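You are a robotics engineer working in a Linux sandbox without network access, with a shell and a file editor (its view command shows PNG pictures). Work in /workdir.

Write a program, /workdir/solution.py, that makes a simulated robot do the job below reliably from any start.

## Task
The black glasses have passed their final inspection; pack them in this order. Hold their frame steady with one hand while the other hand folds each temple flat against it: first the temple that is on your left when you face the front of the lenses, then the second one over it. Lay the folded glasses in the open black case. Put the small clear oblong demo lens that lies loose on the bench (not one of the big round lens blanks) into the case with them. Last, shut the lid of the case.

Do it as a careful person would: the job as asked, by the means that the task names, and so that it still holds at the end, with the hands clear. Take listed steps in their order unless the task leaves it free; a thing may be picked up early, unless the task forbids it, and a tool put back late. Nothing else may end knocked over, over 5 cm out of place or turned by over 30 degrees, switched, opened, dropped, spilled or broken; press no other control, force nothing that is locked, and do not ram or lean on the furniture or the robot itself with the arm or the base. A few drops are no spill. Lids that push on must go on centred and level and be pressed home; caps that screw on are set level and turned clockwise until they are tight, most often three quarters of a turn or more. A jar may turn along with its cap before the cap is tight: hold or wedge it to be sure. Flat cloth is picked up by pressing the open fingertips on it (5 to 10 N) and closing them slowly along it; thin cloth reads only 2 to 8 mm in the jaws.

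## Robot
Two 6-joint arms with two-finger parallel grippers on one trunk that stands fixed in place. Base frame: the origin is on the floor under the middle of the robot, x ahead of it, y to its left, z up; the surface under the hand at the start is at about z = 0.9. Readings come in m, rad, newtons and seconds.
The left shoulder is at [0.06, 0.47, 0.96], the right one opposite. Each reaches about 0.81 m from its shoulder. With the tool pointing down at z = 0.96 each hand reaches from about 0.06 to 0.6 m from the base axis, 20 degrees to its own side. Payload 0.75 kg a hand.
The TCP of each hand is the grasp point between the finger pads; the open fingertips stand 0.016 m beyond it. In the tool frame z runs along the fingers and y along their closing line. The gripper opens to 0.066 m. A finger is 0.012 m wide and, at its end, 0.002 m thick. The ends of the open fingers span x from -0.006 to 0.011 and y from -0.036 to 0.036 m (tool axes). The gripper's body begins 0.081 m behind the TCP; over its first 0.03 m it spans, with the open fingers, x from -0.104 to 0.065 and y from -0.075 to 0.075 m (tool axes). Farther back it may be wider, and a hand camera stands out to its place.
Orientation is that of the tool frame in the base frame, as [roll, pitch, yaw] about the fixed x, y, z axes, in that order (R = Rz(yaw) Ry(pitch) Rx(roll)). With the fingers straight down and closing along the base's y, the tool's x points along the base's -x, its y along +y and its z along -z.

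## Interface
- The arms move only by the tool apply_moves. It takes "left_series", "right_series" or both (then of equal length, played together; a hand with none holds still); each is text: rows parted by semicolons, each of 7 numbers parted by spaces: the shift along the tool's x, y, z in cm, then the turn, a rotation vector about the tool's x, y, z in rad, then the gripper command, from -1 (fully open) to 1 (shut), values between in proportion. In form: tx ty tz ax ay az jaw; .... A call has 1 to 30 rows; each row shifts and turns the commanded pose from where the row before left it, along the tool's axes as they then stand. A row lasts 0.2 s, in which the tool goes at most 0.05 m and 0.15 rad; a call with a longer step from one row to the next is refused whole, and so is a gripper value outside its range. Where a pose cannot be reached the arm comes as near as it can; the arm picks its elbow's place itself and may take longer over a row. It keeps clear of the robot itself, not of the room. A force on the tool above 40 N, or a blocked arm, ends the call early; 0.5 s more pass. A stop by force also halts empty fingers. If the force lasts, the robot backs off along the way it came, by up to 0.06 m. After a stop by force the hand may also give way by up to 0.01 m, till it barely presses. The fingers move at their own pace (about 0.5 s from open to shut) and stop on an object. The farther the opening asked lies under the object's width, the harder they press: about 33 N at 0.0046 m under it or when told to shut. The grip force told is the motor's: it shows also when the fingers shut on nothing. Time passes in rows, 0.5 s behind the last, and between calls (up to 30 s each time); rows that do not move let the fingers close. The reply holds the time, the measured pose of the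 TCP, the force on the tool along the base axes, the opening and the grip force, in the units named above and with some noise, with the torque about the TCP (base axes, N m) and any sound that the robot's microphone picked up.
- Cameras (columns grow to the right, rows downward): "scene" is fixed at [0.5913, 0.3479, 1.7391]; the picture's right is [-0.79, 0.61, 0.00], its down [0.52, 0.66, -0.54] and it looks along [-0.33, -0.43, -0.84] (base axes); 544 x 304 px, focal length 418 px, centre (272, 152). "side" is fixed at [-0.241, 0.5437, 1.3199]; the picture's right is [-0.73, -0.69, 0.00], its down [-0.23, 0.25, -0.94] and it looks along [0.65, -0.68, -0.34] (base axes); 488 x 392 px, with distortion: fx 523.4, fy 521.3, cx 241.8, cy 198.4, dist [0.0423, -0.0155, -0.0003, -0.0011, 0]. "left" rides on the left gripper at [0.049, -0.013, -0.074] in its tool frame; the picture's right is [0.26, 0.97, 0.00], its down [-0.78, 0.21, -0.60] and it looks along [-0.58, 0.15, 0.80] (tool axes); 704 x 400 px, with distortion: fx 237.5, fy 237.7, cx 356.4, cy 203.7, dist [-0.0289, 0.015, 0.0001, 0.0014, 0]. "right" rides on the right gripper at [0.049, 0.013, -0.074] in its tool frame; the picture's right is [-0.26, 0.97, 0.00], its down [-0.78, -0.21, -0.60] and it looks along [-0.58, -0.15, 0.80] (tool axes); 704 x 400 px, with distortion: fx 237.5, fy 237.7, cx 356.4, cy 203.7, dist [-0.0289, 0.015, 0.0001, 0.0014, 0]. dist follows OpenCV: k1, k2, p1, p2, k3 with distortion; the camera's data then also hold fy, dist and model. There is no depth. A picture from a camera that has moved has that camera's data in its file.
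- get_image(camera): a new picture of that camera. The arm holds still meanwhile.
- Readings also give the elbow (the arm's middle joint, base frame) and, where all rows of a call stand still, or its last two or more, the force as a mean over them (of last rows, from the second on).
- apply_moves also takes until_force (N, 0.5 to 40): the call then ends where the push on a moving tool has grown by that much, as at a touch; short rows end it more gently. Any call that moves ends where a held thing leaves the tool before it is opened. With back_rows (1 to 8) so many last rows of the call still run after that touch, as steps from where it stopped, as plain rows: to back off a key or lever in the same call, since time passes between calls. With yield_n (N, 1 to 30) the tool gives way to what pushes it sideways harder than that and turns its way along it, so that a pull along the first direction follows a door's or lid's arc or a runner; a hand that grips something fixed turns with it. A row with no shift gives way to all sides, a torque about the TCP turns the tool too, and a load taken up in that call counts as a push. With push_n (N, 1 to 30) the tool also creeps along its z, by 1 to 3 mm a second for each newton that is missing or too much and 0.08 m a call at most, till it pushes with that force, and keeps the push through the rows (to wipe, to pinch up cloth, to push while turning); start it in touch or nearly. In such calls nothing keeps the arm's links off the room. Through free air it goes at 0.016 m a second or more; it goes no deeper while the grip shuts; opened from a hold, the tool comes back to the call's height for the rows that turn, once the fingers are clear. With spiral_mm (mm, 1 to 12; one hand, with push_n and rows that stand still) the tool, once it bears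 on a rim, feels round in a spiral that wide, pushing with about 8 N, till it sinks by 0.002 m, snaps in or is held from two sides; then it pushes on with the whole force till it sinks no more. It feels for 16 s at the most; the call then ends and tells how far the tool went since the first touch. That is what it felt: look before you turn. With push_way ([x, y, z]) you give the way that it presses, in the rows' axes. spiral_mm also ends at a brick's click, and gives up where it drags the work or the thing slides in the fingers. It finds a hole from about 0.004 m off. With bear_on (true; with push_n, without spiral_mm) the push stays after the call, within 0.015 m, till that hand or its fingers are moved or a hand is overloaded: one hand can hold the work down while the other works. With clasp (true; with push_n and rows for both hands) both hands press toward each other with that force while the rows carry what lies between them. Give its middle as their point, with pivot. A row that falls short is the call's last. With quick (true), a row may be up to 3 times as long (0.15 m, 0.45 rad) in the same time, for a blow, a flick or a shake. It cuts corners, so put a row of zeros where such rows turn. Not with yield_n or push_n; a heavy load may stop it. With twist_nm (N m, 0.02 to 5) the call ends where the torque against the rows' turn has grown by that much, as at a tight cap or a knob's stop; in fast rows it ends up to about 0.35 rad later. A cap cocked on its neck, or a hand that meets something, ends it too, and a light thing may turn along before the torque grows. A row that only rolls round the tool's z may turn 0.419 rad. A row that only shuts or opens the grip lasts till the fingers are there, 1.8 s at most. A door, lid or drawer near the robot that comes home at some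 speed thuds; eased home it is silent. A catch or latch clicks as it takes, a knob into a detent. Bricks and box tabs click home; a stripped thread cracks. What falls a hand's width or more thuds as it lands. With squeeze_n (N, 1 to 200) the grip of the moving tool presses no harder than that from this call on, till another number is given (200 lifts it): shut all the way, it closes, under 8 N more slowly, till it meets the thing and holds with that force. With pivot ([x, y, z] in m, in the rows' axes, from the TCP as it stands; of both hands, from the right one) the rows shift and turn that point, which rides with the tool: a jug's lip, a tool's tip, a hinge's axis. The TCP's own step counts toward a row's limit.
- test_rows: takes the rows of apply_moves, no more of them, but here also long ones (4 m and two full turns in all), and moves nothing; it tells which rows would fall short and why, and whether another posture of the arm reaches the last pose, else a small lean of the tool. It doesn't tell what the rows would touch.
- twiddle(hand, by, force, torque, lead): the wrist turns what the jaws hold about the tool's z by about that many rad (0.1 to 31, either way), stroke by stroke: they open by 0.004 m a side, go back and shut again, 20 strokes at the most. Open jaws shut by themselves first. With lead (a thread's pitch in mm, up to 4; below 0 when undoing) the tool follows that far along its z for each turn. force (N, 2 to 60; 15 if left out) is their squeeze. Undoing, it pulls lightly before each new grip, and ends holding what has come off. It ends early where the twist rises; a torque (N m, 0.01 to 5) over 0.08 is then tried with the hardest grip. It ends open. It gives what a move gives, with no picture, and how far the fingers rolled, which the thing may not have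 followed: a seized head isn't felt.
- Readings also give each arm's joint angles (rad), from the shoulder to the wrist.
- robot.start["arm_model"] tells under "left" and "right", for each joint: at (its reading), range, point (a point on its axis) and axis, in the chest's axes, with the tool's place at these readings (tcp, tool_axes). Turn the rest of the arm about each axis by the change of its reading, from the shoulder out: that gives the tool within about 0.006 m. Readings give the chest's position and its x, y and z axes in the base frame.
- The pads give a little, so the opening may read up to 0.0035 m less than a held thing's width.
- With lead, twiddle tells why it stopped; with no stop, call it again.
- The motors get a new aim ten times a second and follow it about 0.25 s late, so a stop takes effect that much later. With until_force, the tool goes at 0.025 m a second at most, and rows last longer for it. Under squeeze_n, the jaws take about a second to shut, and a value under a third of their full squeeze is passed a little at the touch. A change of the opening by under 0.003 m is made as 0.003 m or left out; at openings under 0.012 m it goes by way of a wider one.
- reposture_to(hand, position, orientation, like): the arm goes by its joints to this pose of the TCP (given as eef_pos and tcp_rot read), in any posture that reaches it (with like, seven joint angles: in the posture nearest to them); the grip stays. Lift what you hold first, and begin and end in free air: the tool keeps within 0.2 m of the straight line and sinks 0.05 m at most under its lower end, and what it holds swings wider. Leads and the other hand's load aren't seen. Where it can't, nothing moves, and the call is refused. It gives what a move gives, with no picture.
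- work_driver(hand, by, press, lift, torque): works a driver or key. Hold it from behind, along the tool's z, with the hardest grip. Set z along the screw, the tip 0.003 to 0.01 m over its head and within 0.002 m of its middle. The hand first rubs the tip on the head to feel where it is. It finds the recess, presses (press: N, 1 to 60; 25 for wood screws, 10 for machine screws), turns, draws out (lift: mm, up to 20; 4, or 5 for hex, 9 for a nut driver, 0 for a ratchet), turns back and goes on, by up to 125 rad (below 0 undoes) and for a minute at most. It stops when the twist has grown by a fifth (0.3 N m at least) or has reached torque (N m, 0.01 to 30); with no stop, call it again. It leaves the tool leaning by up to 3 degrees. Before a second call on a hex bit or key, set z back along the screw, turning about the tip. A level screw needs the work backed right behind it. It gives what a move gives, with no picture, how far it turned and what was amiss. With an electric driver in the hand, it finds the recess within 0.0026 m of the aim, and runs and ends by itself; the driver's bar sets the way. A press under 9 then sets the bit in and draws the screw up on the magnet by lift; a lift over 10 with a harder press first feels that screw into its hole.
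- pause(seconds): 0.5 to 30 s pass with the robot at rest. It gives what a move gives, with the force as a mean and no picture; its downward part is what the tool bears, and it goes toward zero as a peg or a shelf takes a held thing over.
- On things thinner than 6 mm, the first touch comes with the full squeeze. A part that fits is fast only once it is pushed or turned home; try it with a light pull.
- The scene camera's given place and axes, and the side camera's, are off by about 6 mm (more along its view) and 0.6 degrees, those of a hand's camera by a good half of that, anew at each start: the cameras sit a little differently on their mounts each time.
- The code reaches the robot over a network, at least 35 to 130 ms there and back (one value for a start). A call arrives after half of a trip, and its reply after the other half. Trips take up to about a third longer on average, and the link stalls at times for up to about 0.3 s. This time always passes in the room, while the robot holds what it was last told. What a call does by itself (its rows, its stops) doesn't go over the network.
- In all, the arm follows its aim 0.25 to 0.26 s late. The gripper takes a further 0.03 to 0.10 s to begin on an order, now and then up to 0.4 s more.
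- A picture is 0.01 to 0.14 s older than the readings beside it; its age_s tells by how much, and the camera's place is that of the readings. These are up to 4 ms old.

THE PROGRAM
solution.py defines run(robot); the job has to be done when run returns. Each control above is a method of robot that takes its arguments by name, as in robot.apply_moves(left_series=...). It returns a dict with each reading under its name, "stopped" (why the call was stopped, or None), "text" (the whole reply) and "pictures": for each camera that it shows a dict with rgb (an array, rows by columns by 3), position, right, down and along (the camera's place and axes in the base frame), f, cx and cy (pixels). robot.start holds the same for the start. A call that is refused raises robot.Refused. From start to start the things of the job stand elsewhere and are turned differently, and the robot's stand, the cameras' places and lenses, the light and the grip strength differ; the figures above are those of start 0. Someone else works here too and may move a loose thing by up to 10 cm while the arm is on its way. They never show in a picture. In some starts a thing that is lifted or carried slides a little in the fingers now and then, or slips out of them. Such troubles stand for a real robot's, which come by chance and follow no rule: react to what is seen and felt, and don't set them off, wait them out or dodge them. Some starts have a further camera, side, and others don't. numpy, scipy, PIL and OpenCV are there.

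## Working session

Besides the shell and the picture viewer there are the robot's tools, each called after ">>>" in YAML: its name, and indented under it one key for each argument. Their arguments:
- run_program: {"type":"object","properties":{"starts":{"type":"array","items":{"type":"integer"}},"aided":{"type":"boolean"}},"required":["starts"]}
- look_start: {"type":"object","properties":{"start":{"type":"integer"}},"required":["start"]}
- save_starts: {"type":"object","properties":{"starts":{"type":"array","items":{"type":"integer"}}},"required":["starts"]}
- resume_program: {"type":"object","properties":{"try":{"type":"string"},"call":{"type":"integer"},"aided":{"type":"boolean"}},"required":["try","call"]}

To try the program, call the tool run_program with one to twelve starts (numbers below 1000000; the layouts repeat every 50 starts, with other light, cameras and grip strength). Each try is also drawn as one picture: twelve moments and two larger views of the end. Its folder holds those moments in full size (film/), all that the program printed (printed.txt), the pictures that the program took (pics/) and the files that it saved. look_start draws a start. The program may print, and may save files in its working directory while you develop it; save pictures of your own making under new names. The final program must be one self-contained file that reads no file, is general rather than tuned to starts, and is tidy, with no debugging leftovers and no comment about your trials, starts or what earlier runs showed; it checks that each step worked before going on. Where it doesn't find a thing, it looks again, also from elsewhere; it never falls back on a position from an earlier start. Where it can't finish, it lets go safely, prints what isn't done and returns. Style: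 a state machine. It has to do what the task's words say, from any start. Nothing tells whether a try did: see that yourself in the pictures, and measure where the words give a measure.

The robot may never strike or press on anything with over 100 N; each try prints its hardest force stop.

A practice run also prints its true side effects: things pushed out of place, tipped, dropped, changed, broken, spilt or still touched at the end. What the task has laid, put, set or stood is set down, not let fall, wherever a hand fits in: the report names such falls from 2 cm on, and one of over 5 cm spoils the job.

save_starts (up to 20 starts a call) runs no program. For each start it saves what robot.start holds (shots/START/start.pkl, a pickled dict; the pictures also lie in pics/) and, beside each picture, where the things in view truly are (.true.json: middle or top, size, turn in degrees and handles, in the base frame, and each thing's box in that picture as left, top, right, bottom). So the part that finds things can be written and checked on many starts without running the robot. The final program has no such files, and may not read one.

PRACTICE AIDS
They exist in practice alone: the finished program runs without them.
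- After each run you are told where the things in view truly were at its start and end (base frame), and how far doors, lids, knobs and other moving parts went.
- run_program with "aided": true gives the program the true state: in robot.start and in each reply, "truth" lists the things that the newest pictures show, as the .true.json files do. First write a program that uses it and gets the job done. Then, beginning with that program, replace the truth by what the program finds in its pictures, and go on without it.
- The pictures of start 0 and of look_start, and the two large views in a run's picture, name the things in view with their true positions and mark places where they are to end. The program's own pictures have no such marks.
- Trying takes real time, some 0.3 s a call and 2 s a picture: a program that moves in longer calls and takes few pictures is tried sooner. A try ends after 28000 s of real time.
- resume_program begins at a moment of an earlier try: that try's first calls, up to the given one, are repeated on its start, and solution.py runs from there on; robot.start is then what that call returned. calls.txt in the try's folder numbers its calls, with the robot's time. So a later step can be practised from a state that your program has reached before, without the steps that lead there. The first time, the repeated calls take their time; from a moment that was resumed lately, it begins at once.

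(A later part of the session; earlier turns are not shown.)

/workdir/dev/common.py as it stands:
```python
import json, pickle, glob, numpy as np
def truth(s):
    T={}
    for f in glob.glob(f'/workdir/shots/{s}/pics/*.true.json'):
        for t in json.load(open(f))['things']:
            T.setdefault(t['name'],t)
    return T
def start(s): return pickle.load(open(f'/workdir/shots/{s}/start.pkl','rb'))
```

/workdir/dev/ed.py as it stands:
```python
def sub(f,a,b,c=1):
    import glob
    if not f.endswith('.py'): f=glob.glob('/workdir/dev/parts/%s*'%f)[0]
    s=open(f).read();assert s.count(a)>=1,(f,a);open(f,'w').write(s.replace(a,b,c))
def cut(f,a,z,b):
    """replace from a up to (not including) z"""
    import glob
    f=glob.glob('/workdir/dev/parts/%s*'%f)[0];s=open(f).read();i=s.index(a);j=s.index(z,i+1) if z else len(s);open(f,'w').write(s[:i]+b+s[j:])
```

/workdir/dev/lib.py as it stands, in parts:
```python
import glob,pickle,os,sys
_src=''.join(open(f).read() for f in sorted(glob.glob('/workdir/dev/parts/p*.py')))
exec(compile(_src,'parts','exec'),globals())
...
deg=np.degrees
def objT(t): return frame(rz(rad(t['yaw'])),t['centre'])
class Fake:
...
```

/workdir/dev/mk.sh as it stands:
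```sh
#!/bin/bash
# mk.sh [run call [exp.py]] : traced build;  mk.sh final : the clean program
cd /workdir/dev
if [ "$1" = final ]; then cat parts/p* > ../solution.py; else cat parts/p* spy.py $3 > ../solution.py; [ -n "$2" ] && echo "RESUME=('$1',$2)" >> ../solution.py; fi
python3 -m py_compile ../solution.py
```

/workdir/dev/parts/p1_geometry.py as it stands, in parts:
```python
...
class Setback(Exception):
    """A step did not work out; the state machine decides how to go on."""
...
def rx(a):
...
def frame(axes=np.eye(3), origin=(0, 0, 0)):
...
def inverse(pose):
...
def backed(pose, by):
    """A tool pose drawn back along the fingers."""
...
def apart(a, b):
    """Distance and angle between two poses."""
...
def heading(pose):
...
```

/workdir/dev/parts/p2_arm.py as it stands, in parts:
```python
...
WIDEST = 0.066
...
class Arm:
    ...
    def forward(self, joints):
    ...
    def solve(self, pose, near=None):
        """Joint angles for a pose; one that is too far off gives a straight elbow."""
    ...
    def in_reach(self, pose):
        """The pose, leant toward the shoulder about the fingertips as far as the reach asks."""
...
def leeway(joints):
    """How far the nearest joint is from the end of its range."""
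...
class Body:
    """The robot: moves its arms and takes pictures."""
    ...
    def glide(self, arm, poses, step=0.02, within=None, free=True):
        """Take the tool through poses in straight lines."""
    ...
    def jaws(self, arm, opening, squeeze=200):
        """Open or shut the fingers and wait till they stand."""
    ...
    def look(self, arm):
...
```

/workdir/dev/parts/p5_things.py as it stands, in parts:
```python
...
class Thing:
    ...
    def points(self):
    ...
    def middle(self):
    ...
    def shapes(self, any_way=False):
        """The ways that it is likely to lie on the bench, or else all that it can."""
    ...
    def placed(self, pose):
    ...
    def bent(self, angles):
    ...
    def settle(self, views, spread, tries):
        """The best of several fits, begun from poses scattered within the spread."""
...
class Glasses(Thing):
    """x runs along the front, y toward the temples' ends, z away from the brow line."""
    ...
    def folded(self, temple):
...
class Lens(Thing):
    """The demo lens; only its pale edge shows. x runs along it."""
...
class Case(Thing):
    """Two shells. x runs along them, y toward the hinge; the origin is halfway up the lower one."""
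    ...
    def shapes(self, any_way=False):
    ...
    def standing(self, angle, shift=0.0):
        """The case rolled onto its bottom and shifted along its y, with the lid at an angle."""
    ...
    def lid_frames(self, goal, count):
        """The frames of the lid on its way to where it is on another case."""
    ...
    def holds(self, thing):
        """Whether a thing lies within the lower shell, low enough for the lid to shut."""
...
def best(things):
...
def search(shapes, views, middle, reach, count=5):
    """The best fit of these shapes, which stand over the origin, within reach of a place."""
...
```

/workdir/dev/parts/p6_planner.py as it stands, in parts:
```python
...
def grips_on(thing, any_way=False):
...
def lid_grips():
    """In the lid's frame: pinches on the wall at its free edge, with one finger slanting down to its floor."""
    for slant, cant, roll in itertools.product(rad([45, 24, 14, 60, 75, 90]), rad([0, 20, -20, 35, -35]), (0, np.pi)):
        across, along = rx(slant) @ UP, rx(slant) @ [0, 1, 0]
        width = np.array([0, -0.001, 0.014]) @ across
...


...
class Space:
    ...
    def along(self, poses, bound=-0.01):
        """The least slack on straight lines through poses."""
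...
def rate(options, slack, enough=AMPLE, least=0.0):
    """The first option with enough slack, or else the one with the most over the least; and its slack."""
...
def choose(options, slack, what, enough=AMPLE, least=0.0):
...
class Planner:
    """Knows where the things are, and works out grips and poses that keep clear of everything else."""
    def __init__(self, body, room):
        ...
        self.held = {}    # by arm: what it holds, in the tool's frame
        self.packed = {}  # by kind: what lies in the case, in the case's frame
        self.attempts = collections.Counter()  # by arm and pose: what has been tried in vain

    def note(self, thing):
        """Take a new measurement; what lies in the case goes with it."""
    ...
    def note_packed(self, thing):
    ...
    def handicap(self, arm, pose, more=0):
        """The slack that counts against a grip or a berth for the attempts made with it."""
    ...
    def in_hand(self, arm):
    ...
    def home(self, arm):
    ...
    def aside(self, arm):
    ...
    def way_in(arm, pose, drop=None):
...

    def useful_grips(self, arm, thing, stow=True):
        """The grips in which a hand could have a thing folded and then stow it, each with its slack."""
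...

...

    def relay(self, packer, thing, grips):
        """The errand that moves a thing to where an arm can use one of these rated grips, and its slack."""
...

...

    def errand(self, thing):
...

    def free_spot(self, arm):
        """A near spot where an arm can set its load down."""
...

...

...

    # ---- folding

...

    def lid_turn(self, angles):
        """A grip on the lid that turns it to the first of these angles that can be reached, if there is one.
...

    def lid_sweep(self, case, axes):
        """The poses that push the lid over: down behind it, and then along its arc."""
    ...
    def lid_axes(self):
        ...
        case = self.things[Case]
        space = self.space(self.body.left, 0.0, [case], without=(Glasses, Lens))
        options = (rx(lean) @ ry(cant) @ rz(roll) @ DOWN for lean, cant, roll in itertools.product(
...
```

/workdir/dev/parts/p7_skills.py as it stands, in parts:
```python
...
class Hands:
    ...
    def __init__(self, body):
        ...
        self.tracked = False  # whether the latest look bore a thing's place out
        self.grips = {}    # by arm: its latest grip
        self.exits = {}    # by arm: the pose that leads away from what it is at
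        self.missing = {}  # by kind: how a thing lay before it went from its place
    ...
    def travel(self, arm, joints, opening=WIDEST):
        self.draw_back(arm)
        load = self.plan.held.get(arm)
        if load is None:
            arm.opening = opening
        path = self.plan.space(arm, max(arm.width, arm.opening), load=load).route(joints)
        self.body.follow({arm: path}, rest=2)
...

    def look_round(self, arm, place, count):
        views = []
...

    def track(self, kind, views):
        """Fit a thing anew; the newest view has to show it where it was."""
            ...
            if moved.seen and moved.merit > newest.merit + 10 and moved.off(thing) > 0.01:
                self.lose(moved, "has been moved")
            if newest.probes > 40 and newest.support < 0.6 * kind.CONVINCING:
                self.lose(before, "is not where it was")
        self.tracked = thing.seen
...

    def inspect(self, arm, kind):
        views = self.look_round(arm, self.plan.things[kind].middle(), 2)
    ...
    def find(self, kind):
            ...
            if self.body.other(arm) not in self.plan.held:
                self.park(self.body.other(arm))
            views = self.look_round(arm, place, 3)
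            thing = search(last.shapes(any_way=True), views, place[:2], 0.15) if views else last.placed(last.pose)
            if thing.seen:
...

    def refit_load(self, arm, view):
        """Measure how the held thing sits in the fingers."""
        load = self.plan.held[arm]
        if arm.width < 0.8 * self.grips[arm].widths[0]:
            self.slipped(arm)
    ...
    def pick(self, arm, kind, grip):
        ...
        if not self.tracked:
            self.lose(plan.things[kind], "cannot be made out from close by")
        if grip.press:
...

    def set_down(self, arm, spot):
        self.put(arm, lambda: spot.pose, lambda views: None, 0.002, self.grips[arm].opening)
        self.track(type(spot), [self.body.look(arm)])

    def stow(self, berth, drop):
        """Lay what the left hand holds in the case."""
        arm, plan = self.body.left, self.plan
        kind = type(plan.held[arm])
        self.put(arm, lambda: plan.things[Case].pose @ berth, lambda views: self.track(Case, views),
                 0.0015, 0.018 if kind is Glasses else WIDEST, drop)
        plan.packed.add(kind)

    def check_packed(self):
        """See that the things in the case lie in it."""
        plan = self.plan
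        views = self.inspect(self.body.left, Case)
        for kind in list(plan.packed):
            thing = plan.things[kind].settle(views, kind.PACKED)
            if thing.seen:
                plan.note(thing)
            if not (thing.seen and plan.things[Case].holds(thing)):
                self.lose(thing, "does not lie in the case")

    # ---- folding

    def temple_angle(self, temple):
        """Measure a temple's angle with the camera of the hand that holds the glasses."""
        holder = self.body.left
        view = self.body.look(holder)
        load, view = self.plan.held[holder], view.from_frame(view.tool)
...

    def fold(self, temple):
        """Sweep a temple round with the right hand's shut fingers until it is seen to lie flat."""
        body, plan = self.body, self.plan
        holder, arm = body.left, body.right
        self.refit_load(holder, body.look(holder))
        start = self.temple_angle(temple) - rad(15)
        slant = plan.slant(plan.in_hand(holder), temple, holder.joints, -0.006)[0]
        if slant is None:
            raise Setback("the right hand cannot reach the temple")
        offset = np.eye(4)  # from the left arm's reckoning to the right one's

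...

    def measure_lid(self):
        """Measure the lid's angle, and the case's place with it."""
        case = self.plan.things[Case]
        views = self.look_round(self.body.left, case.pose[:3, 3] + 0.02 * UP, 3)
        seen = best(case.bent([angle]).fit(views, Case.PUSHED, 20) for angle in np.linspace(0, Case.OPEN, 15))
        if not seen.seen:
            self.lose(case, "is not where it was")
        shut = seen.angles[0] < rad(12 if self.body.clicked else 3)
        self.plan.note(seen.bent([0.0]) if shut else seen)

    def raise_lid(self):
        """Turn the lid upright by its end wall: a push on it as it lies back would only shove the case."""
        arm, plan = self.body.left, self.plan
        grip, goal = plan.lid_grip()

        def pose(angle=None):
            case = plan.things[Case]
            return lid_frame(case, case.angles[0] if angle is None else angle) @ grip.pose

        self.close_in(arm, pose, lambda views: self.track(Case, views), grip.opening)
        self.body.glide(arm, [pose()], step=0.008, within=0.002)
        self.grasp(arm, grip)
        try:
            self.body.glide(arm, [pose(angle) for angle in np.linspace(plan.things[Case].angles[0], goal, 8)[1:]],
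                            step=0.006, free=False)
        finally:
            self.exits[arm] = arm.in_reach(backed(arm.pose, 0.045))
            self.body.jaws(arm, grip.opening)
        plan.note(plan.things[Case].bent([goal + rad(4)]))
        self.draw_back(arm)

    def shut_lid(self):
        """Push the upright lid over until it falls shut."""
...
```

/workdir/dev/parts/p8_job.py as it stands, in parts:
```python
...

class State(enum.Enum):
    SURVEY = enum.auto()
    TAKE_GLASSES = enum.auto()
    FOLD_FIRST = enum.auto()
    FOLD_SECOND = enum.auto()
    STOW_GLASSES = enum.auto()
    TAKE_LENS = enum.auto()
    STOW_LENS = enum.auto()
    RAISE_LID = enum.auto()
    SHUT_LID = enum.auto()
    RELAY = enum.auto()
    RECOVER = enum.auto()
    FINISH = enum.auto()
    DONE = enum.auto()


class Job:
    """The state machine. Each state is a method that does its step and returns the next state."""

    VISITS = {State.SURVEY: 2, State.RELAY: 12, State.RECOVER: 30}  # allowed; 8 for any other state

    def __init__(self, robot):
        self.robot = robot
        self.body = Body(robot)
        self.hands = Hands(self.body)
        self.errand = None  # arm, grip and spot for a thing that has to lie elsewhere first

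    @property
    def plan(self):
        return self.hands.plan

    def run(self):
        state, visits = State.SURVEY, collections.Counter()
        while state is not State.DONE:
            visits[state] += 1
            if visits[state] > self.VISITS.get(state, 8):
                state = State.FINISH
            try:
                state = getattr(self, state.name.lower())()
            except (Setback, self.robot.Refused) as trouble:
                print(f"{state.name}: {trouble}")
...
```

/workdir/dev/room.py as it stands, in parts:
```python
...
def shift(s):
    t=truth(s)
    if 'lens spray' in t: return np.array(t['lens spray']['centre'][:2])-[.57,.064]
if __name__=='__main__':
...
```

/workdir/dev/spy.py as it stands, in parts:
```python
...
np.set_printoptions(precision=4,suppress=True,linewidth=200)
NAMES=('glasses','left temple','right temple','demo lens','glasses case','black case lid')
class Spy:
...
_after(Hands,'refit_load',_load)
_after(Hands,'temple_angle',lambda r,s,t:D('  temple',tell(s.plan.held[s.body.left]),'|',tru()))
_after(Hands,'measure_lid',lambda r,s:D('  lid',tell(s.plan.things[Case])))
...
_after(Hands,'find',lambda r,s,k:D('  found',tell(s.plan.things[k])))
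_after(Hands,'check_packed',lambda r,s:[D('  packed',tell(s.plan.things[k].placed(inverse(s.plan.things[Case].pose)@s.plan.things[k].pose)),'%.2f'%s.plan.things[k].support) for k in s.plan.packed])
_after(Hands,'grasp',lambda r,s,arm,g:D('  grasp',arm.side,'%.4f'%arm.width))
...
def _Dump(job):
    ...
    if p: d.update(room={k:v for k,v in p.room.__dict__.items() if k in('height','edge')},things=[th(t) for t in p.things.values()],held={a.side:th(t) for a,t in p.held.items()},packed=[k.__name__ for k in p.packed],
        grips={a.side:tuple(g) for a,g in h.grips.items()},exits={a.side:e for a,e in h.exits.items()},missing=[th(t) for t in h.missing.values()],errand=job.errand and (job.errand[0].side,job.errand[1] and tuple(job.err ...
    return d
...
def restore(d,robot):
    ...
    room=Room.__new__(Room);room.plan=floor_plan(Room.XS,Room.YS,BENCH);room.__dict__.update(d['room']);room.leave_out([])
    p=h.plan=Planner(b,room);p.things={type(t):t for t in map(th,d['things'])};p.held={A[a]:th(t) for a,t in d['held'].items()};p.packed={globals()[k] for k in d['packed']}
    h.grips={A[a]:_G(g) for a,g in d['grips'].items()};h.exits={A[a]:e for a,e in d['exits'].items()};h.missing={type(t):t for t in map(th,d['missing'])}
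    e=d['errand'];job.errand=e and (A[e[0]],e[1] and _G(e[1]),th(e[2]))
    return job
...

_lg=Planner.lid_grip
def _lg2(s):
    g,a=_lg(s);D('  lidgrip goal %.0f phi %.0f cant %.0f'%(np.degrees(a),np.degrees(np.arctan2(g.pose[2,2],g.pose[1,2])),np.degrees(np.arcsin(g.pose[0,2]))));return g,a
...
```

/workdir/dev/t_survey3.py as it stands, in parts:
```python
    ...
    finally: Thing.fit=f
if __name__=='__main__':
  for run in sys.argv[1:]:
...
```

```bash
cd /workdir/dev; cat > /tmp/e.py <<'E'
import sys;sys.path.insert(0,'/workdir/dev')
from ed import *
cut('p6','    def lid_turn(','    def lid_sweep(','''    def lid_turn(self, goals):
        """A grip on the lid and the first goal that it reaches: an angle, and a shift of the case."""
        arm, case = self.body.left, self.things[Case]
        space = self.space(arm, 0.034, [case], without=self.packed, other=self.aside(arm))
        for least, goal in itertools.product((0.004, 0.0), goals):
            frames = case.lid_frames(case.standing(*goal), 5)

            def slack(grip, bound):
                poses = [lid @ grip.pose for lid in frames]
                way = self.way_in(arm, poses[0]) + poses[1:] + [arm.in_reach(backed(poses[-1], 0.045))]
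                return space.along(way, bound) - self.handicap(arm, grip.pose)

            grip = rate(lid_grips(), slack, least=least)[0]
            if grip is not None:
                return grip, goal
        return None

''')
sub('p6','''space = self.space(self.body.left, 0.0, [case], without=(Glasses, Lens))''','''space = self.space(self.body.left, 0.0, [case], without=self.packed, other=self.aside(self.body.left))''')
cut('p6','    def free_spot(','    # ---- folding','''    def free_spot(self, arm, wanted=None):
        """Where an arm can set its load down: at the wanted spot, or else near it."""
        load = self.held[arm]
        near = (wanted or self.in_hand(arm)).middle()

        def spots():
            yield from [wanted] if wanted else []
            yield from sorted(self.spots(load), key=lambda spot: norm(spot.middle() - near))

        def slack(spot, bound):
            space = self.space(arm, self.grips[arm].opening, [spot], other=self.aside(arm))
            way = self.way_in(arm, spot.pose @ inverse(load.pose))
            return space.along(way, bound) - self.handicap(arm, spot.pose)

        return choose(spots(), slack, f"spot for the {load.NAME}", 0.0, -0.005)

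''')
sub('p6','''        self.packed = {}  # by kind''','''        self.grips = {}   # by arm: its latest grip
        self.packed = {}  # by kind''')
sub('p7','''        self.grips = {}    # by arm: its latest grip
''','')
sub('p7','self.grips[arm]','self.plan.grips[arm]',9)
sub('p7','self.plan.grips[arm] = grip','plan.grips[arm] = grip')
cut('p7','    def look_round(','    def track(','''    def look_round(self, arm, points, count):
        other = self.body.other(arm)
        if other not in self.plan.held:
            self.park(other)
        views = []
        for joints in self.plan.viewpoints(arm, points, count):
            self.travel(arm, joints)
            views.append(self.body.look(arm))
        return views

    def lose(self, thing, why):
        self.plan.things.pop(type(thing), None)
        self.plan.packed.pop(type(thing), None)
        self.missing[type(thing)] = thing
        raise Setback(f"lost track of the {thing.NAME}: {why}")

''')
sub('p7','"has been moved"','"seen elsewhere"')
sub('p7','self.lose(before, "is not where it was")','self.lose(before, "not seen in place")')
sub('p7','self.lose(case, "is not where it was")','self.lose(case, "not seen in place")')
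sub('p7','"cannot be made out from close by"','"not made out from close by"')
sub('p7','"does not lie in the case"','"not seen in the case"')
cut('p7','    def inspect(','    def refit_load(','''    def inspect(self, arm, kind, count):
        views = self.look_round(arm, self.plan.things[kind].points(), count)
        if not views:
            raise Setback(f"there is no clear view of the {kind.NAME}")
        self.track(kind, views)
        return views

    def find(self, kind):
        """Look for a thing where it was last, and then all over the bench."""
        plan, last = self.plan, self.missing[kind]
        grid = floor_plan(plan.room.edge + np.array([0.08, 0.22]), np.arange(-0.4, 0.41, 0.16), BENCH)
        places = sorted(grid.reshape(-1, 3), key=lambda place: norm(place - last.middle()))
        for place in [np.append(last.middle()[:2], BENCH)] + places:
            arm = self.body.left if place[1] > -0.02 else self.body.right
            views = self.look_round(arm, place + floor_plan([-0.08, 0.08], [-0.08, 0.08], 0).reshape(-1, 3), 3)
            thing = search(last.shapes(any_way=True), views, place[:2], 0.15) if views else last.placed(last.pose)
            if thing.seen:
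                del self.missing[kind]
                plan.note(thing)
                if kind is not Case and Case in plan.things and plan.things[Case].holds(thing):
                    plan.note_packed(thing)
                return
        raise Setback(f"the {kind.NAME} cannot be found")

''')
sub('p7','''        self.park(self.body.other(arm))
        pose = self.close_in(''','''        self.park(self.body.other(arm))
        plan.handicap(arm, grip.pose, 1)
        pose = self.close_in(''')
sub('p7','''        self.draw_back(arm)
        self.refit_load(arm, self.body.look(arm))

    def put(''','''        self.draw_back(arm)
        self.refit_load(arm, self.body.look(arm))
        plan.handicap(arm, grip.pose, -1)

    def put(''')
cut('p7','    def set_down(','    # ---- folding','''    def set_down(self, arm, spot):
        self.plan.handicap(arm, spot.pose, 1)
        self.put(arm, lambda: spot.pose, lambda views: None, 0.002, self.plan.grips[arm].opening)
        self.track(type(spot), [self.body.look(arm)])

    def stow(self, arm, berth, drop):
        """Lay what an arm holds in the case."""
        plan = self.plan
        kind = type(plan.held[arm])
        plan.handicap(arm, berth, 1)
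        self.put(arm, lambda: plan.things[Case].pose @ berth, lambda views: self.track(Case, views),
                 0.0015, 0.018 if kind is Glasses else WIDEST, drop)
        plan.note_packed(plan.things[kind])

    def check_packed(self, arm):
        """See that the things in the case lie in it."""
        plan = self.plan
        views = self.inspect(arm, Case, 3)
        for kind in list(plan.packed):
            thing = plan.things[kind].settle(views, kind.PACKED, 8 if kind is Glasses else 40)
            if not (thing.seen and plan.things[Case].holds(thing)):
                self.lose(thing, "not seen in the case")
            plan.note_packed(thing)

''')
sub('p7','''    def temple_angle(self, temple):
        """Measure a temple's angle with the camera of the hand that holds the glasses."""
        holder = self.body.left
''','''    def temple_angle(self, holder, temple):
        """Measure a temple's angle with the camera of the hand that holds the glasses."""
''')
sub('p7','self.temple_angle(temple)','self.temple_angle(holder, temple)',9)
sub('p7','''    def fold(self, temple):
        """Sweep a temple round with the right hand's shut fingers until it is seen to lie flat."""
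        body, plan = self.body, self.plan
        holder, arm = body.left, body.right
''','''    def fold(self, holder, temple):
        """Sweep a temple round with the free hand's shut fingers until it is seen to lie flat."""
        body, plan = self.body, self.plan
        arm = body.other(holder)
''')
sub('p7','plan.slant(plan.in_hand(holder), temple, holder.joints, -0.006)[0]','plan.slant(holder, holder.joints, plan.held[holder], temple, -0.006)[0]')
sub('p7','"the right hand cannot reach the temple"','"the free hand cannot reach the temple"')
sub('p7',"# from the left arm's reckoning to the right one's","# from the holding arm's reckoning to the other one's")
cut('p7','    def measure_lid(','    def shut_lid(','''    def measure_lid(self):
        """Measure the lid's angle, and the case's place with it."""
        case = self.plan.things[Case]
        views = self.look_round(self.body.left, case.points(), 3)
        seen = best(case.bent([angle]).settle(views, Case.PUSHED, 3) for angle in np.linspace(0, Case.OPEN, 12))
        if not seen.seen:
            self.lose(case, "not seen in place")
        shut = seen.angles[0] < rad(12 if self.body.clicked else 3)
        self.plan.note(seen.bent([0.0]) if shut else seen)

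    def turn_lid(self, grip, goal):
        """Take the lid by its edge and bring it to an angle, with the case on its bottom."""
        arm, plan = self.body.left, self.plan
        self.park(self.body.right)
        plan.handicap(arm, grip.pose, 1)

        def way():
            case = plan.things[Case]
            return [lid @ grip.pose for lid in case.lid_frames(case.standing(*goal), 10)]

        self.close_in(arm, lambda: way()[0], lambda views: self.track(Case, views), grip.opening)
        self.body.glide(arm, way()[:1], step=0.008, within=0.002)
        self.grasp(arm, grip)
        try:
            self.body.glide(arm, way()[1:], step=0.008, free=False)
            plan.note(plan.things[Case].standing(*goal))
        finally:
            self.exits[arm] = arm.in_reach(backed(arm.pose, 0.045))
            self.body.jaws(arm, grip.opening)
        self.draw_back(arm)

''')
cut('p8','class State(',None,'''class State(enum.Enum):
    SURVEY = enum.auto()
    TAKE_GLASSES = enum.auto()
    FOLD_FIRST = enum.auto()
    FOLD_SECOND = enum.auto()
    STOW_GLASSES = enum.auto()
    TAKE_LENS = enum.auto()
    STOW_LENS = enum.auto()
    RAISE_LID = enum.auto()
    SHUT_LID = enum.auto()
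    RIGHT_CASE = enum.auto()
    SET_DOWN = enum.auto()
    RECOVER = enum.auto()
    FINISH = enum.auto()
    DONE = enum.auto()


class Job:
    """The state machine. Each state is a method that does its step and returns the next state."""

    VISITS = {State.SURVEY: 2, State.SHUT_LID: 5, State.RECOVER: 30}  # allowed; 12 for any other state

    def __init__(self, robot):
        self.robot = robot
        self.body = Body(robot)
        self.hands = Hands(self.body)
        self.errand = None  # what the latest thing was taken for

    @property
    def plan(self):
        return self.hands.plan

    def run(self):
        state, visits = State.SURVEY, collections.Counter()
        while state is not State.DONE:
            visits[state] += 1
            if visits[state] > self.VISITS.get(state, 12):
                state = State.FINISH
            try:
                state = getattr(self, state.name.lower())()
            except (Setback, self.robot.Refused) as trouble:
                print(f"{state.name}: {trouble}")
                state = State.RECOVER

    def next_step(self):
        """The state that follows from how things stand."""
        plan = self.plan
        case = plan.things[Case]
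        due = next((kind for kind in (Glasses, Lens) if kind not in plan.packed), None)
        for load in plan.held.values():
            if self.errand.spot or case.tipped or type(load) is not due:
                return State.SET_DOWN
            if not load.ready:
                return State.FOLD_SECOND if load.folded(LEFT_TEMPLE) else State.FOLD_FIRST
            return State.STOW_GLASSES if due is Glasses else State.STOW_LENS
        if case.tipped:
            return State.RIGHT_CASE
        if due:
            return State.TAKE_GLASSES if due is Glasses else State.TAKE_LENS
        lid = case.angles[0]
        return State.RAISE_LID if lid > rad(92) else State.SHUT_LID if lid > 0 else State.FINISH

    def survey(self):
        self.hands.survey()
        return State.RECOVER if self.hands.missing else self.next_step()

    def take(self, kind):
        self.errand = self.plan.errand(self.plan.things[kind])
        self.hands.pick(self.errand.arm, kind, self.errand.grip)
        return self.next_step()

    def take_glasses(self):
        return self.take(Glasses)

    def take_lens(self):
        return self.take(Lens)

    def set_down(self):
        arm = self.errand.arm
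        self.hands.park(self.body.other(arm))
        self.hands.set_down(arm, self.plan.free_spot(arm, self.errand.spot))
        return self.next_step()

    def fold(self, temple):
        holder = self.errand.arm
        load = self.plan.held[holder]
        if self.plan.slant(holder, holder.joints, load, temple)[1] <= 0:
            station = self.plan.station(holder, load)[0]
            if station is None:
                return State.SET_DOWN
            self.hands.park(self.body.other(holder))
            self.hands.travel(holder, station)
        self.hands.fold(holder, temple)
        return self.next_step()

    def fold_first(self):
        return self.fold(LEFT_TEMPLE)

    def fold_second(self):
        return self.fold(RIGHT_TEMPLE)

    def stow(self):
        """Lay the load in the case, or down again if the grip does not suit the case."""
        arm, plan = self.errand.arm, self.plan
        if plan.stowage(arm, plan.held[arm], -0.004)[0] is not None:
            self.hands.refit_load(arm, self.hands.inspect(arm, Case, 2)[-1])
        berth = plan.stowage(arm, plan.held[arm], -0.004)[0]
        if berth is None:
            return State.SET_DOWN
        self.hands.stow(arm, *berth)
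        self.hands.check_packed(arm)
        return self.next_step()

    stow_glasses = stow_lens = stow

    def right_case(self):
        """Bring a case that has tipped onto its lid back onto its bottom."""
        turning = self.plan.lid_turn([(Case.OPEN - rad(6), 0.0)])
        if turning is None:
            raise Setback("there is no clear grip on the lid")
        self.hands.turn_lid(*turning)
        self.hands.measure_lid()
        return self.next_step()

    def raise_lid(self):
        """Turn the lid past upright in the fingers: a push on it as it lies back would only shove the case."""
        now = self.plan.things[Case].angles[0]
        goals = [(rad(76), 0.0), (rad(82), 0.0), (rad(88), 0.0), (rad(88), 0.025)]
        goals += [(now - stroke, 0.0) for stroke in rad([35, 20]) if now - stroke > rad(88)]
        turning = self.plan.lid_turn(goals)
        if turning is None:
            if now < rad(102):
                return State.SHUT_LID
            raise Setback("there is no clear grip on the lid")
        self.hands.turn_lid(*turning)
        self.hands.measure_lid()
        return self.next_step()

    def shut_lid(self):
        self.hands.shut_lid()
        self.hands.measure_lid()
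        return self.next_step()

    def recover(self):
        """Get the hands clear, find what has gone from its place, and go on from there."""
        hands = self.hands
        if self.plan is None:
            return State.SURVEY
        for arm in self.body.arms[::-1]:
            hands.draw_back(arm)
        for arm in list(self.plan.held):
            hands.refit_load(arm, self.body.look(arm))
        for kind in (Case, Glasses, Lens):
            if kind in hands.missing:
                hands.find(kind)
        return self.next_step()

    def finish(self):
        """Let go of what is still held, take the hands away, and say what is left undone."""
        undone = self.undone()
        for arm in self.body.arms[::-1] if self.plan else ():
            try:
                if arm in self.plan.held:
                    self.hands.set_down(arm, self.plan.free_spot(arm))
                self.hands.park(arm)
            except (Setback, self.robot.Refused) as trouble:
                print(f"FINISH: {trouble}")
        print("Not done: " + ", ".join(undone) + "." if undone else "The glasses and the lens are packed.")
        return State.DONE

    def undone(self):
        packed = self.plan.packed if self.plan else ()
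        case = self.plan.things.get(Case) if self.plan else None
        steps = {"folding and packing the glasses": Glasses in packed, "packing the demo lens": Lens in packed,
                 "shutting the lid": case is not None and case.angles[0] <= 0}
        return [step for step, done in steps.items() if not done]


def run(robot):
    Job(robot).run()
''')
# harness
cut_=lambda f,a,z,b:(lambda s:open(f,'w').write(s[:s.index(a)]+b+(s[s.index(z,s.index(a)+1):] if z else '')))(open(f).read())
S='/workdir/dev/spy.py'
cut_(S,'\n_lg=Planner.lid_grip',None,'''
def _lt(r,s,goals):
    if r: g,(a,sh)=r;D('  lidgrip goal %.0f shift %.3f phi %.0f cant %.0f'%(np.degrees(a),sh,np.degrees(np.arctan2(g.pose[2,2],g.pose[1,2])),np.degrees(np.arcsin(g.pose[0,2]))))
_after(Planner,'lid_turn',_lt)
_after(Planner,'errand',lambda e,s,t:D('  errand',e.arm.side,'lean %.0f'%np.degrees(np.arccos(-e.grip.pose[2,2])),tell(e.spot) if e.spot else ''))
''')
sub(S,"lambda r,s,t:D('  temple',tell(s.plan.held[s.body.left])","lambda r,s,h,t:D('  temple',tell(s.plan.held[h])")
sub(S,"_after(Hands,'check_packed',lambda r,s:[D('  packed',tell(s.plan.things[k].placed(inverse(s.plan.things[Case].pose)@s.plan.things[k].pose)),'%.2f'%s.plan.things[k].support)","_after(Hands,'check_packed',lambda r,s,a:[D('  packed',tell(s.plan.packed[k])[:-11],'%.2f'%s.plan.things[k].support)")
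sub(S,"for a,g in h.grips.items()}","for a,g in p.grips.items()}")
sub(S,"th(job.errand[2])))","job.errand[2] and th(job.errand[2])))")
sub(S,"p.packed={globals()[k] for k in d['packed']}","[p.note_packed(p.things[globals()[k]]) for k in d['packed'] if Case in p.things]")
sub(S,"    h.grips={A[a]","    p.grips={A[a]")
sub(S,"job.errand=e and (A[e[0]],e[1] and _G(e[1]),th(e[2]))","job.errand=Errand(A[e[0]],e[1] and _G(e[1]),e[2] and th(e[2])) if e else Errand(b.left,None,None)")
E
python3 /tmp/e.py; cat > t_plan.py <<'E'
from lib import *
import time
def synth(s,base):
    """room of a start made by shifting a real map"""
    r=copy.copy(base);d=SHIFT[s];r.height=ndimage.shift(base.height,(round(d[0]/.01),round(d[1]/.01)),order=0,mode='nearest');r.edge=base.edge+d[0];return r
def things(s):
    T=truth(s);C=objT(T['glasses case']);c=Case(C,[rad(138)])
    if T['glasses case']['tilt']>30: c=c.placed(C@frame(rx(-rad(42))))
    return {Glasses:Glasses(objT(T['glasses']),[0,0]),Case:c,Lens:Lens(objT(T['demo lens']))}
def shift(s):
    T,T0=truth(s),truth(0)
    for n in('lens spray','precision screwdriver','rinse bottle','spray button'):
        if n in T: return np.subtract(T[n]['centre'],T0[n]['centre'])[:2]
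    E=[t for f in glob.glob(f'/workdir/shots/{s}/pics/*.true.json') for t in __import__('json').load(open(f))['things'] if t['name']=='lens envelope']
    if E:
        x=E[0]['centre'][0]-.547;y=min(t['centre'][1] for t in E)+.12;return np.array([round(x/.05)*.05,round(y/.05)*.05])
    return np.array([.1,0])
SHIFT={s:shift(s) for s in range(40)}
def lean(g): return round(deg(np.arccos(-g.pose[2,2])))
base=Room.__new__(Room);base.__dict__.update(pickle.load(open('/workdir/dev/room0.pkl','rb')));base.height[(base.height<.13)&(base.plan[...,0]<.48)]=0
def setup(s,T=None):
    b=Body(Fake(start(s)));r=synth(s,base);P=Planner(b,r);P.things=T or things(s);r.leave_out(P.things.values())
    for a in b.arms: a.read=P.home(a)
    return b,P
def lidinfo(g,goal): return 'lid %.0f%s phi %.0f c%.0f'%(deg(goal[0]),'P' if goal[1] else '',deg(np.arctan2(g.pose[2,2],g.pose[1,2])),deg(np.arcsin(g.pose[0,2])))
def dry(b,P):
    out=[]
    try:
        if P.things[Case].tipped:
            t=P.lid_turn([(rad(132),0.)])
            if not t: raise Setback('right')
            out.append(lidinfo(*t));P.note(P.things[Case].standing(*t[1]))
        for kind in(Glasses,Lens):
            for k in range(5):
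                th=P.things[kind];e=P.errand(th);P.grips[e.arm]=e.grip;o='%s%d/%.0f'%(e.arm.side[0],lean(e.grip),1e3*P.grip_slack(e.arm,th,e.grip,-1));load_=th.placed(inverse(e.grip.pose))
                if e.spot: out.append(o+'>(%.2f %.2f %.0f)'%(*e.spot.pose[:2,3],deg(heading(e.spot.pose))));P.note(e.spot);continue
                if not th.ready:
                    q,sl=P.station(e.arm,load_);o+=' st%.0f z%.2f'%(sl*1e3,(e.arm.forward(q)@load_.pose)[2,3]);load_=load_.bent(FOLDED)
                be,sl=P.stowage(e.arm,load_,-.004)
                if be is None:
                    P.held[e.arm]=load_;e.arm.read=q;del P.things[kind];sp=P.free_spot(e.arm);P.held={};e.arm.read=P.home(e.arm);P.note(sp);out.append(o+' down(%.2f %.2f)'%tuple(sp.pose[:2,3]));continue
                out.append(o+' sw%.0f'%(sl*1e3));P.note_packed(load_.placed(P.things[Case].pose@be[0]));break
            else: raise Setback('loop')
            out.append('|')
        for k in range(4):
            now=P.things[Case].angles[0]
            if now<=rad(92): break
            goals=[(rad(76),0.),(rad(82),0.),(rad(88),0.),(rad(88),.025)]+[(now-st,0.) for st in rad([35,20]) if now-st>rad(88)]
            t=P.lid_turn(goals)
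            if not t: out.append('!!STUCK %.0f'%deg(now));break
            out.append(lidinfo(*t));P.note(P.things[Case].standing(*t[1]))
        out.append('push %.0f'%deg(np.arccos(-P.lid_axes()[2,2])))
    except Setback as e: out.append('!!'+str(e))
    return ' '.join(out)
if __name__=='__main__':
  for s in map(int,sys.argv[1:]) if sys.argv[1:] else range(40):
    t=time.time();print(s,dry(*setup(s)),'%.0fs'%(time.time()-t))
E
time python3 t_plan.py
```

```text
0 l0/12 st12 z0.95 sw12 | r0/12>(0.34 -0.00 -160) l0/12 sw12 | lid 82 phi 14 c20 push 0 2s
1 r12/12>(0.42 -0.00 -100) l24/12 st12 z1.00 sw12 | r20/12>(0.44 -0.00 -160) l20/12 sw12 | lid 76 phi 45 c0 push 0 3s
2 l12/12 st12 z0.95 sw12 | r0/12>(0.34 -0.00 140) l0/12 sw12 | lid 76 phi 14 c35 push 0 2s
3 l24/12 st12 z0.95 sw12 | r0/12>(0.34 -0.00 -140) l0/12 sw12 | lid 76 phi 14 c-20 push 0 2s
4 r24/12 st12 z0.95 sw12 | r20/12>(0.39 -0.00 -20) l10/12 sw12 | lid 76 phi 45 c20 push 0 2s
5 l34/9 st12 z1.00 sw12 | r0/12>(0.34 -0.00 20) l0/12 sw12 | lid 76 phi 45 c-35 push 0 2s
6 l0/12 st12 z1.00 sw12 | r10/12>(0.39 -0.00 0) l10/12 sw12 | lid 76 phi 45 c0 push 0 2s
7 l12/12 st12 z1.00 sw12 | r0/12>(0.34 -0.00 -160) l0/7 sw12 | lid 76 phi 60 c0 push 20 2s
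8 l0/12 st12 z0.95 sw12 | r0/12>(0.34 -0.00 -60) l0/12 sw12 | lid 76 phi 45 c0 push 0 2s
9 l0/12 st12 z0.95 sw12 | r20/12>(0.39 -0.00 -40) l10/9 sw12 | lid 76 phi 14 c-20 push 0 2s
10 r12/12 st12 z1.00 sw8 | r10/12>(0.32 -0.08 -100) l20/9 sw12 | lid 76 phi 45 c-20 push 20 4s
11 r12/12>(0.42 -0.00 -100) l24/12 st12 z1.00 sw12 | r30/12>(0.42 -0.00 -100) l10/12 sw12 | lid 76 phi 45 c0 push 0 3s
12 l0/12 st12 z0.95 sw12 | r10/12>(0.34 -0.00 180) l0/8 sw12 | lid 76 phi 45 c0 push 0 2s
13 l0/12 st12 z0.95 sw12 | r0/12>(0.34 -0.00 20) l0/12 sw12 | lid 76 phi 45 c-35 push 0 2s
14 l12/12 st12 z0.95 sw12 | r10/12>(0.34 -0.00 60) l0/12 sw12 | lid 76 phi 14 c0 push 0 2s
15 l34/12 st12 z0.95 sw12 | r10/12>(0.39 -0.00 180) l10/12 sw12 | lid 118 phi 90 c0 lid 76 phi 60 c-20 push 20 2s
16 l12/12 st12 z0.95 sw12 | r10/12>(0.39 -0.00 20) l10/12 sw12 | lid 103 phi 75 c20 lid 76 phi 45 c0 push 20 2s
17 l34/8 st12 z0.95 sw12 | r10/12 sw12 | lid 76 phi 45 c35 push 0 1s
18 l0/12 st12 z0.95 sw12 | r20/12>(0.44 -0.00 -160) l20/12 sw12 | lid 76 phi 14 c35 push 0 2s
19 l12/12 st12 z0.95 sw12 | r0/12>(0.34 -0.00 -40) l0/12 sw12 | lid 76 phi 45 c20 push 0 2s
20 l24/12 st12 z0.97 sw12 | r0/12>(0.37 -0.00 -100) l0/12 sw12 | lid 76 phi 45 c-20 push 20 2s
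21 l0/12 st12 z0.95 sw12 | r30/12>(0.39 -0.00 -160) l10/12 sw12 | lid 76 phi 45 c0 push 0 2s
22 l0/12 st12 z0.97 sw12 | r10/12>(0.34 -0.00 120) l10/12 sw12 | lid 76 phi 24 c-35 push 0 2s
23 r0/12>(0.34 -0.00 -120) l0/12 st12 z0.95 sw12 | r0/12>(0.32 -0.00 80) l0/12 sw12 | lid 76 phi 45 c-35 push 0 4s
24 l24/12 st12 z1.00 sw12 | r20/12 sw12 | lid 76 phi 45 c20 push 0 1s
25 l0/12 st12 z0.95 sw12 | r0/12>(0.32 -0.00 80) l0/12 sw12 | lid 76 phi 45 c-35 push 0 2s
26 r0/12>(0.37 -0.18 -100) r0/12>(0.37 -0.18 -100) r0/12>(0.37 -0.18 -100) r0/12>(0.37 -0.18 -100) r0/12>(0.37 -0.18 -100) !!loop 15s
27 r12/12>(0.42 -0.00 -100) l24/12 st12 z1.00 sw12 | r20/12>(0.44 -0.00 0) l20/12 sw12 | lid 76 phi 45 c0 push 0 2s
28 l0/12 st12 z0.95 sw12 | r0/12>(0.32 -0.00 80) l0/12 sw12 | lid 76 phi 45 c35 push 0 2s
29 l24/10 st12 z0.95 sw12 | r20/12>(0.39 -0.00 -140) l10/12 sw12 | lid 76 phi 24 c-35 push 0 2s
30 l24/12 st12 z1.00 sw12 | r0/12>(0.34 -0.00 -20) l0/12 sw12 | lid 76 phi 45 c-20 push 0 2s
31 l0/12 st12 z0.95 sw12 | r0/12>(0.34 -0.00 -60) l0/12 sw12 | lid 76 phi 45 c-20 push 0 2s
32 l24/12 st12 z0.95 sw12 | r10/12>(0.39 -0.00 -40) l10/9 sw12 | lid 76 phi 45 c35 push 20 2s
33 r34/12 st12 z0.95 sw12 | r0/12>(0.37 -0.02 -80) l20/12 sw12 | lid 76 phi 75 c0 push 20 2s
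34 l0/12 st12 z0.95 sw12 | r10/12>(0.42 -0.00 -80) l20/12 sw12 | lid 76 phi 45 c-35 push 0 2s
35 l12/12 st12 z0.95 sw12 | r20/12>(0.39 -0.00 160) l10/12 sw12 | lid 76 phi 45 c20 push 0 2s
36 !!right 0s
37 l0/12 st12 z0.95 sw12 | r0/12>(0.34 -0.00 -160) l0/12 sw12 | lid 76 phi 45 c0 push 0 2s
38 r0/12>(0.40 -0.02 -100) l24/12 st12 z1.00 sw12 | r30/11>(0.44 -0.00 -160) l20/10 sw12 | lid 103 phi 90 c0 lid 76 phi 45 c0 push 36 3s
39 r0/12>(0.37 -0.00 -100) l0/12 st12 z0.95 sw12 | r10/12>(0.39 -0.00 0) l10/12 sw12 | lid 76 phi 45 c20 push 0 3s
real	1m36.457s
user	1m36.226s
sys	0m0.292s
```

```bash
cd /workdir/dev; cat > /tmp/e.py <<'E'
import sys;sys.path.insert(0,'/workdir/dev')
from ed import *
cut('p6','    def useful_grips(','    def spots(','''    def packing_grips(self, arm, thing):
        """The grips in which a hand could have a thing folded and then stow it, each with its slack."""
        rated = []
        for grip in grips_on(thing):
            load = thing.placed(inverse(grip.pose))
            slack = self.stowage(arm, load)[1]
            if slack > 0 and not thing.ready:
                slack = min(slack, self.station(arm, load)[1])
            if slack > 0:
                rated.append((Errand(arm, grip, None), slack))
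        return rated

    def fetch(self, thing, rated, least=0.0):
        """The best of these rated errands for a thing as it lies, and its slack."""
        def slack(option, bound):
            errand, most = option
            return most if most <= bound else min(most, self.grip_slack(errand.arm, thing, errand.grip, bound))

        option, value = rate(rated, slack, AMPLE * 2 / 3, least)
        return (option[0], min(option[1], value)) if option else (None, value)

''')
cut('p6','    def relay(','    def free_spot(','''    def relay(self, thing, takes, thens):
        """The errand, from the first rated ones, that leaves a thing where one of the second ones fits it."""
        def bother(spot):
            stretch = max(norm(spot.pose[:3, 3] - arm.shoulder) for arm in self.body.arms)
            inside = min(spot.points()[:, 0].min() - self.room.edge, 0.05)
            return stretch - inside + 0.01 * apart(spot.pose, thing.pose)[1]

        takes = [take for take in takes if take[1] > 0]
        most = min(max((slack for _, slack in rated), default=0.0) for rated in (takes, thens))
        found, least = None, 0.0
        for spot in sorted(self.spots(thing), key=bother) if most > 0 else ():
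            then = self.fetch(spot, thens, least)[1]
            if then > least:
                errand, slack = self.fetch(spot, takes, least)
                if errand:
                    found, least = errand._replace(spot=spot), min(slack, then)
                if least >= most - 0.002:
                    break
        return found, least - 0.002

    def errands(self, thing):
        """Rated ways to take a thing: to pack it at once, to move it first, or to fold it and then move it."""
        def takes(any_way):
            return [(Errand(arm, grip, None), self.grip_slack(arm, thing, grip, 0.0))
                    for arm in self.body.arms[::-1] for grip in grips_on(thing, any_way)]

        thens = []
        for arm in self.body.arms:
            thens.append(self.packing_grips(arm, thing))
            yield self.fetch(thing, thens[-1])
        for then in thens:
            yield self.relay(thing, takes(any_way=True), then)
        if not thing.ready:
            folded = thing.bent(FOLDED)
            holds = [(errand, min(slack, self.station(errand.arm, thing.placed(inverse(errand.grip.pose)))[1]))
                     for errand, slack in takes(any_way=False) if slack > 0]
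            for arm in self.body.arms:
                yield self.relay(folded, holds, self.packing_grips(arm, folded))

    def errand(self, thing):
        return choose(self.errands(thing), lambda rated, _: rated[1], f"way to take the {thing.NAME}", AMPLE / 2)[0]

''')
sub('p8','''            if self.errand.spot or case.tipped or type(load) is not due:
                return State.SET_DOWN
            if not load.ready:
                return State.FOLD_SECOND if load.folded(LEFT_TEMPLE) else State.FOLD_FIRST
''','''            spot = self.errand.spot
            if case.tipped or type(load) is not due or spot and (load.ready or not spot.ready):
                return State.SET_DOWN
            if not load.ready:
                return State.FOLD_SECOND if load.folded(LEFT_TEMPLE) else State.FOLD_FIRST
''')
sub('p6','''            yield from [wanted] if wanted else []''','''            yield from [load.placed(wanted.pose)] if wanted else []''')
E
python3 /tmp/e.py; python3 t_plan.py 26 10 4 17 23 33 38; cat > t_dbg.py <<'E'
from t_plan import *
b,P=setup(36);arm=b.left;case=P.things[Case];print(case.pose,case.standing(rad(132)).pose,case.shapes()[-1].pose)
sp=P.space(arm,.034,[case],other=P.aside(arm));frames=case.lid_frames(case.standing(rad(132)),5);R=[]
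for g in lid_grips():
    poses=[l@g.pose for l in frames];way=P.way_in(arm,poses[0])+poses[1:]
    R.append([deg(np.arctan2(g.pose[2,2],g.pose[1,2])),deg(np.arcsin(g.pose[0,2])),sp.along(way,-1)*1e3,min(leeway(arm.solve(p)) for p in way),*[sp.slack(arm.solve(p))*1e3 for p in way]])
R=np.array(R);print(R[np.argsort(-R[:,2])[:8]].round(1))
E
python3 t_dbg.py
```

```text
26 r0/12>(0.39 -0.18 -80) r34/12 st12 z0.95 sw12 | r0/12>(0.37 -0.02 -20) l10/10 sw12 | lid 82 phi 60 c-35 push 22 5s
10 r12/12 st12 z1.00 sw8 | r10/12>(0.32 -0.08 -100) l20/9 sw12 | lid 76 phi 45 c-20 push 20 4s
4 r24/12 st12 z0.95 sw12 | r10/12>(0.39 -0.00 -20) l10/12 sw12 | lid 76 phi 45 c20 push 0 2s
17 l34/8 st12 z0.95 sw12 | r10/12 sw12 | lid 76 phi 45 c35 push 0 1s
23 r0/12>(0.34 -0.00 -120) l0/12 st12 z0.95 sw12 | r0/12>(0.32 -0.00 80) l0/12 sw12 | lid 76 phi 45 c-35 push 0 4s
33 r34/12 st12 z0.95 sw12 | r0/12>(0.37 -0.02 -80) l20/12 sw12 | lid 76 phi 75 c0 push 20 2s
38 r0/12>(0.40 -0.02 -100) l24/12 st12 z1.00 sw12 | r30/11>(0.44 -0.00 -160) l20/10 sw12 | lid 103 phi 90 c0 lid 76 phi 45 c0 push 36 3s
[[ 0.7193  0.5162  0.4648  0.549 ]
 [-0.6947  0.5346  0.4813  0.223 ]
 [ 0.     -0.6691  0.7431  0.932 ]
 [ 0.      0.      0.      1.    ]] [[ 0.7193  0.6947  0.      0.5384]
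 [-0.6947  0.7193  0.      0.2121]
 [ 0.      0.      1.      0.915 ]
 [ 0.      0.      0.      1.    ]] [[ 1.      0.      0.      0.    ]
 [ 0.      0.7431  0.6691  0.    ]
 [ 0.     -0.6691  0.7431  0.9328]
 [ 0.      0.      0.      1.    ]]
[[ 90.   35.   -0.1   0.1  22.8  35.3  22.9  27.4  14.3   3.5  -0.1]
 [ 90.   20.   -3.8   0.4  15.9   3.6  -3.8  17.3  21.   11.1   9.6]
 [ 75.   20.  -12.6  -0.1   2.8  -1.   -3.3  10.9  30.1  20.8 -12.6]
 [ 75.   35.  -19.5   0.2 -19.5   4.1  -2.1  19.2  40.2  28.6  21.4]
 [ 90.   20.  -20.7  -0.1  32.8  20.5  13.1  29.8  15.2 -20.7  -5.1]
 [ 75.   35.  -21.5  -0.1 -21.5   1.7  15.3  29.8  35.2  24.4 -10.4]
 [ 90.   35.  -26.3  -0.2  19.1  35.2  30.3  22.1  11.2 -26.3  -3. ]
 [ 75.   20.  -27.9   0.1 -17.2 -25.6 -27.9  -7.4  16.6  37.8  31.5]]
```

```bash
cd /workdir/dev; cat > /tmp/e.py <<'E'
import sys;sys.path.insert(0,'/workdir/dev')
from ed import *
sub('p6','''    for slant, cant, roll in itertools.product(rad([45, 24, 14, 60, 75, 90]), rad([0, 20, -20, 35, -35]), (0, np.pi)):''','''    for slant, cant, roll in itertools.product(
            rad([45, 24, 14, 60, 75, 90]), rad([0, 15, -15, 27, -27, 36, -36]), (0, np.pi)):''')
sub('p8','self.plan.lid_turn([(Case.OPEN - rad(6), 0.0)])','self.plan.lid_turn([(Case.OPEN - rad(6), 0.0), (Case.OPEN, 0.0)])')
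sub('t_plan.py','P.lid_turn([(rad(132),0.)])','P.lid_turn([(rad(132),0.),(rad(138),0.)])')
E
python3 /tmp/e.py; python3 t_plan.py 36 15 16 26 38 2; ./mk.sh
```

```text
36 lid 132 phi 90 c27 r0/12>(0.42 -0.00 -100) l24/12 st12 z1.00 sw12 | r20/12>(0.44 -0.00 160) l30/12 sw12 | lid 76 phi 45 c15 push 20 2s
15 l34/12 st12 z0.95 sw12 | r10/12>(0.39 -0.00 180) l10/12 sw12 | lid 103 phi 90 c-15 lid 76 phi 45 c0 push 20 2s
16 l12/12 st12 z0.95 sw12 | r10/12>(0.39 -0.00 20) l10/12 sw12 | lid 88 phi 75 c15 push 22 2s
26 r0/12>(0.39 -0.18 -80) r34/12 st12 z0.95 sw12 | r0/12>(0.37 -0.02 -20) l10/10 sw12 | lid 82 phi 60 c-36 push 22 5s
38 r0/12>(0.40 -0.02 -100) l24/12 st12 z1.00 sw12 | r30/11>(0.44 -0.00 -160) l20/10 sw12 | lid 103 phi 75 c-15 lid 76 phi 45 c0 push 36 3s
2 l12/12 st12 z0.95 sw12 | r0/12>(0.34 -0.00 140) l0/12 sw12 | lid 76 phi 14 c36 push 0 2s
```

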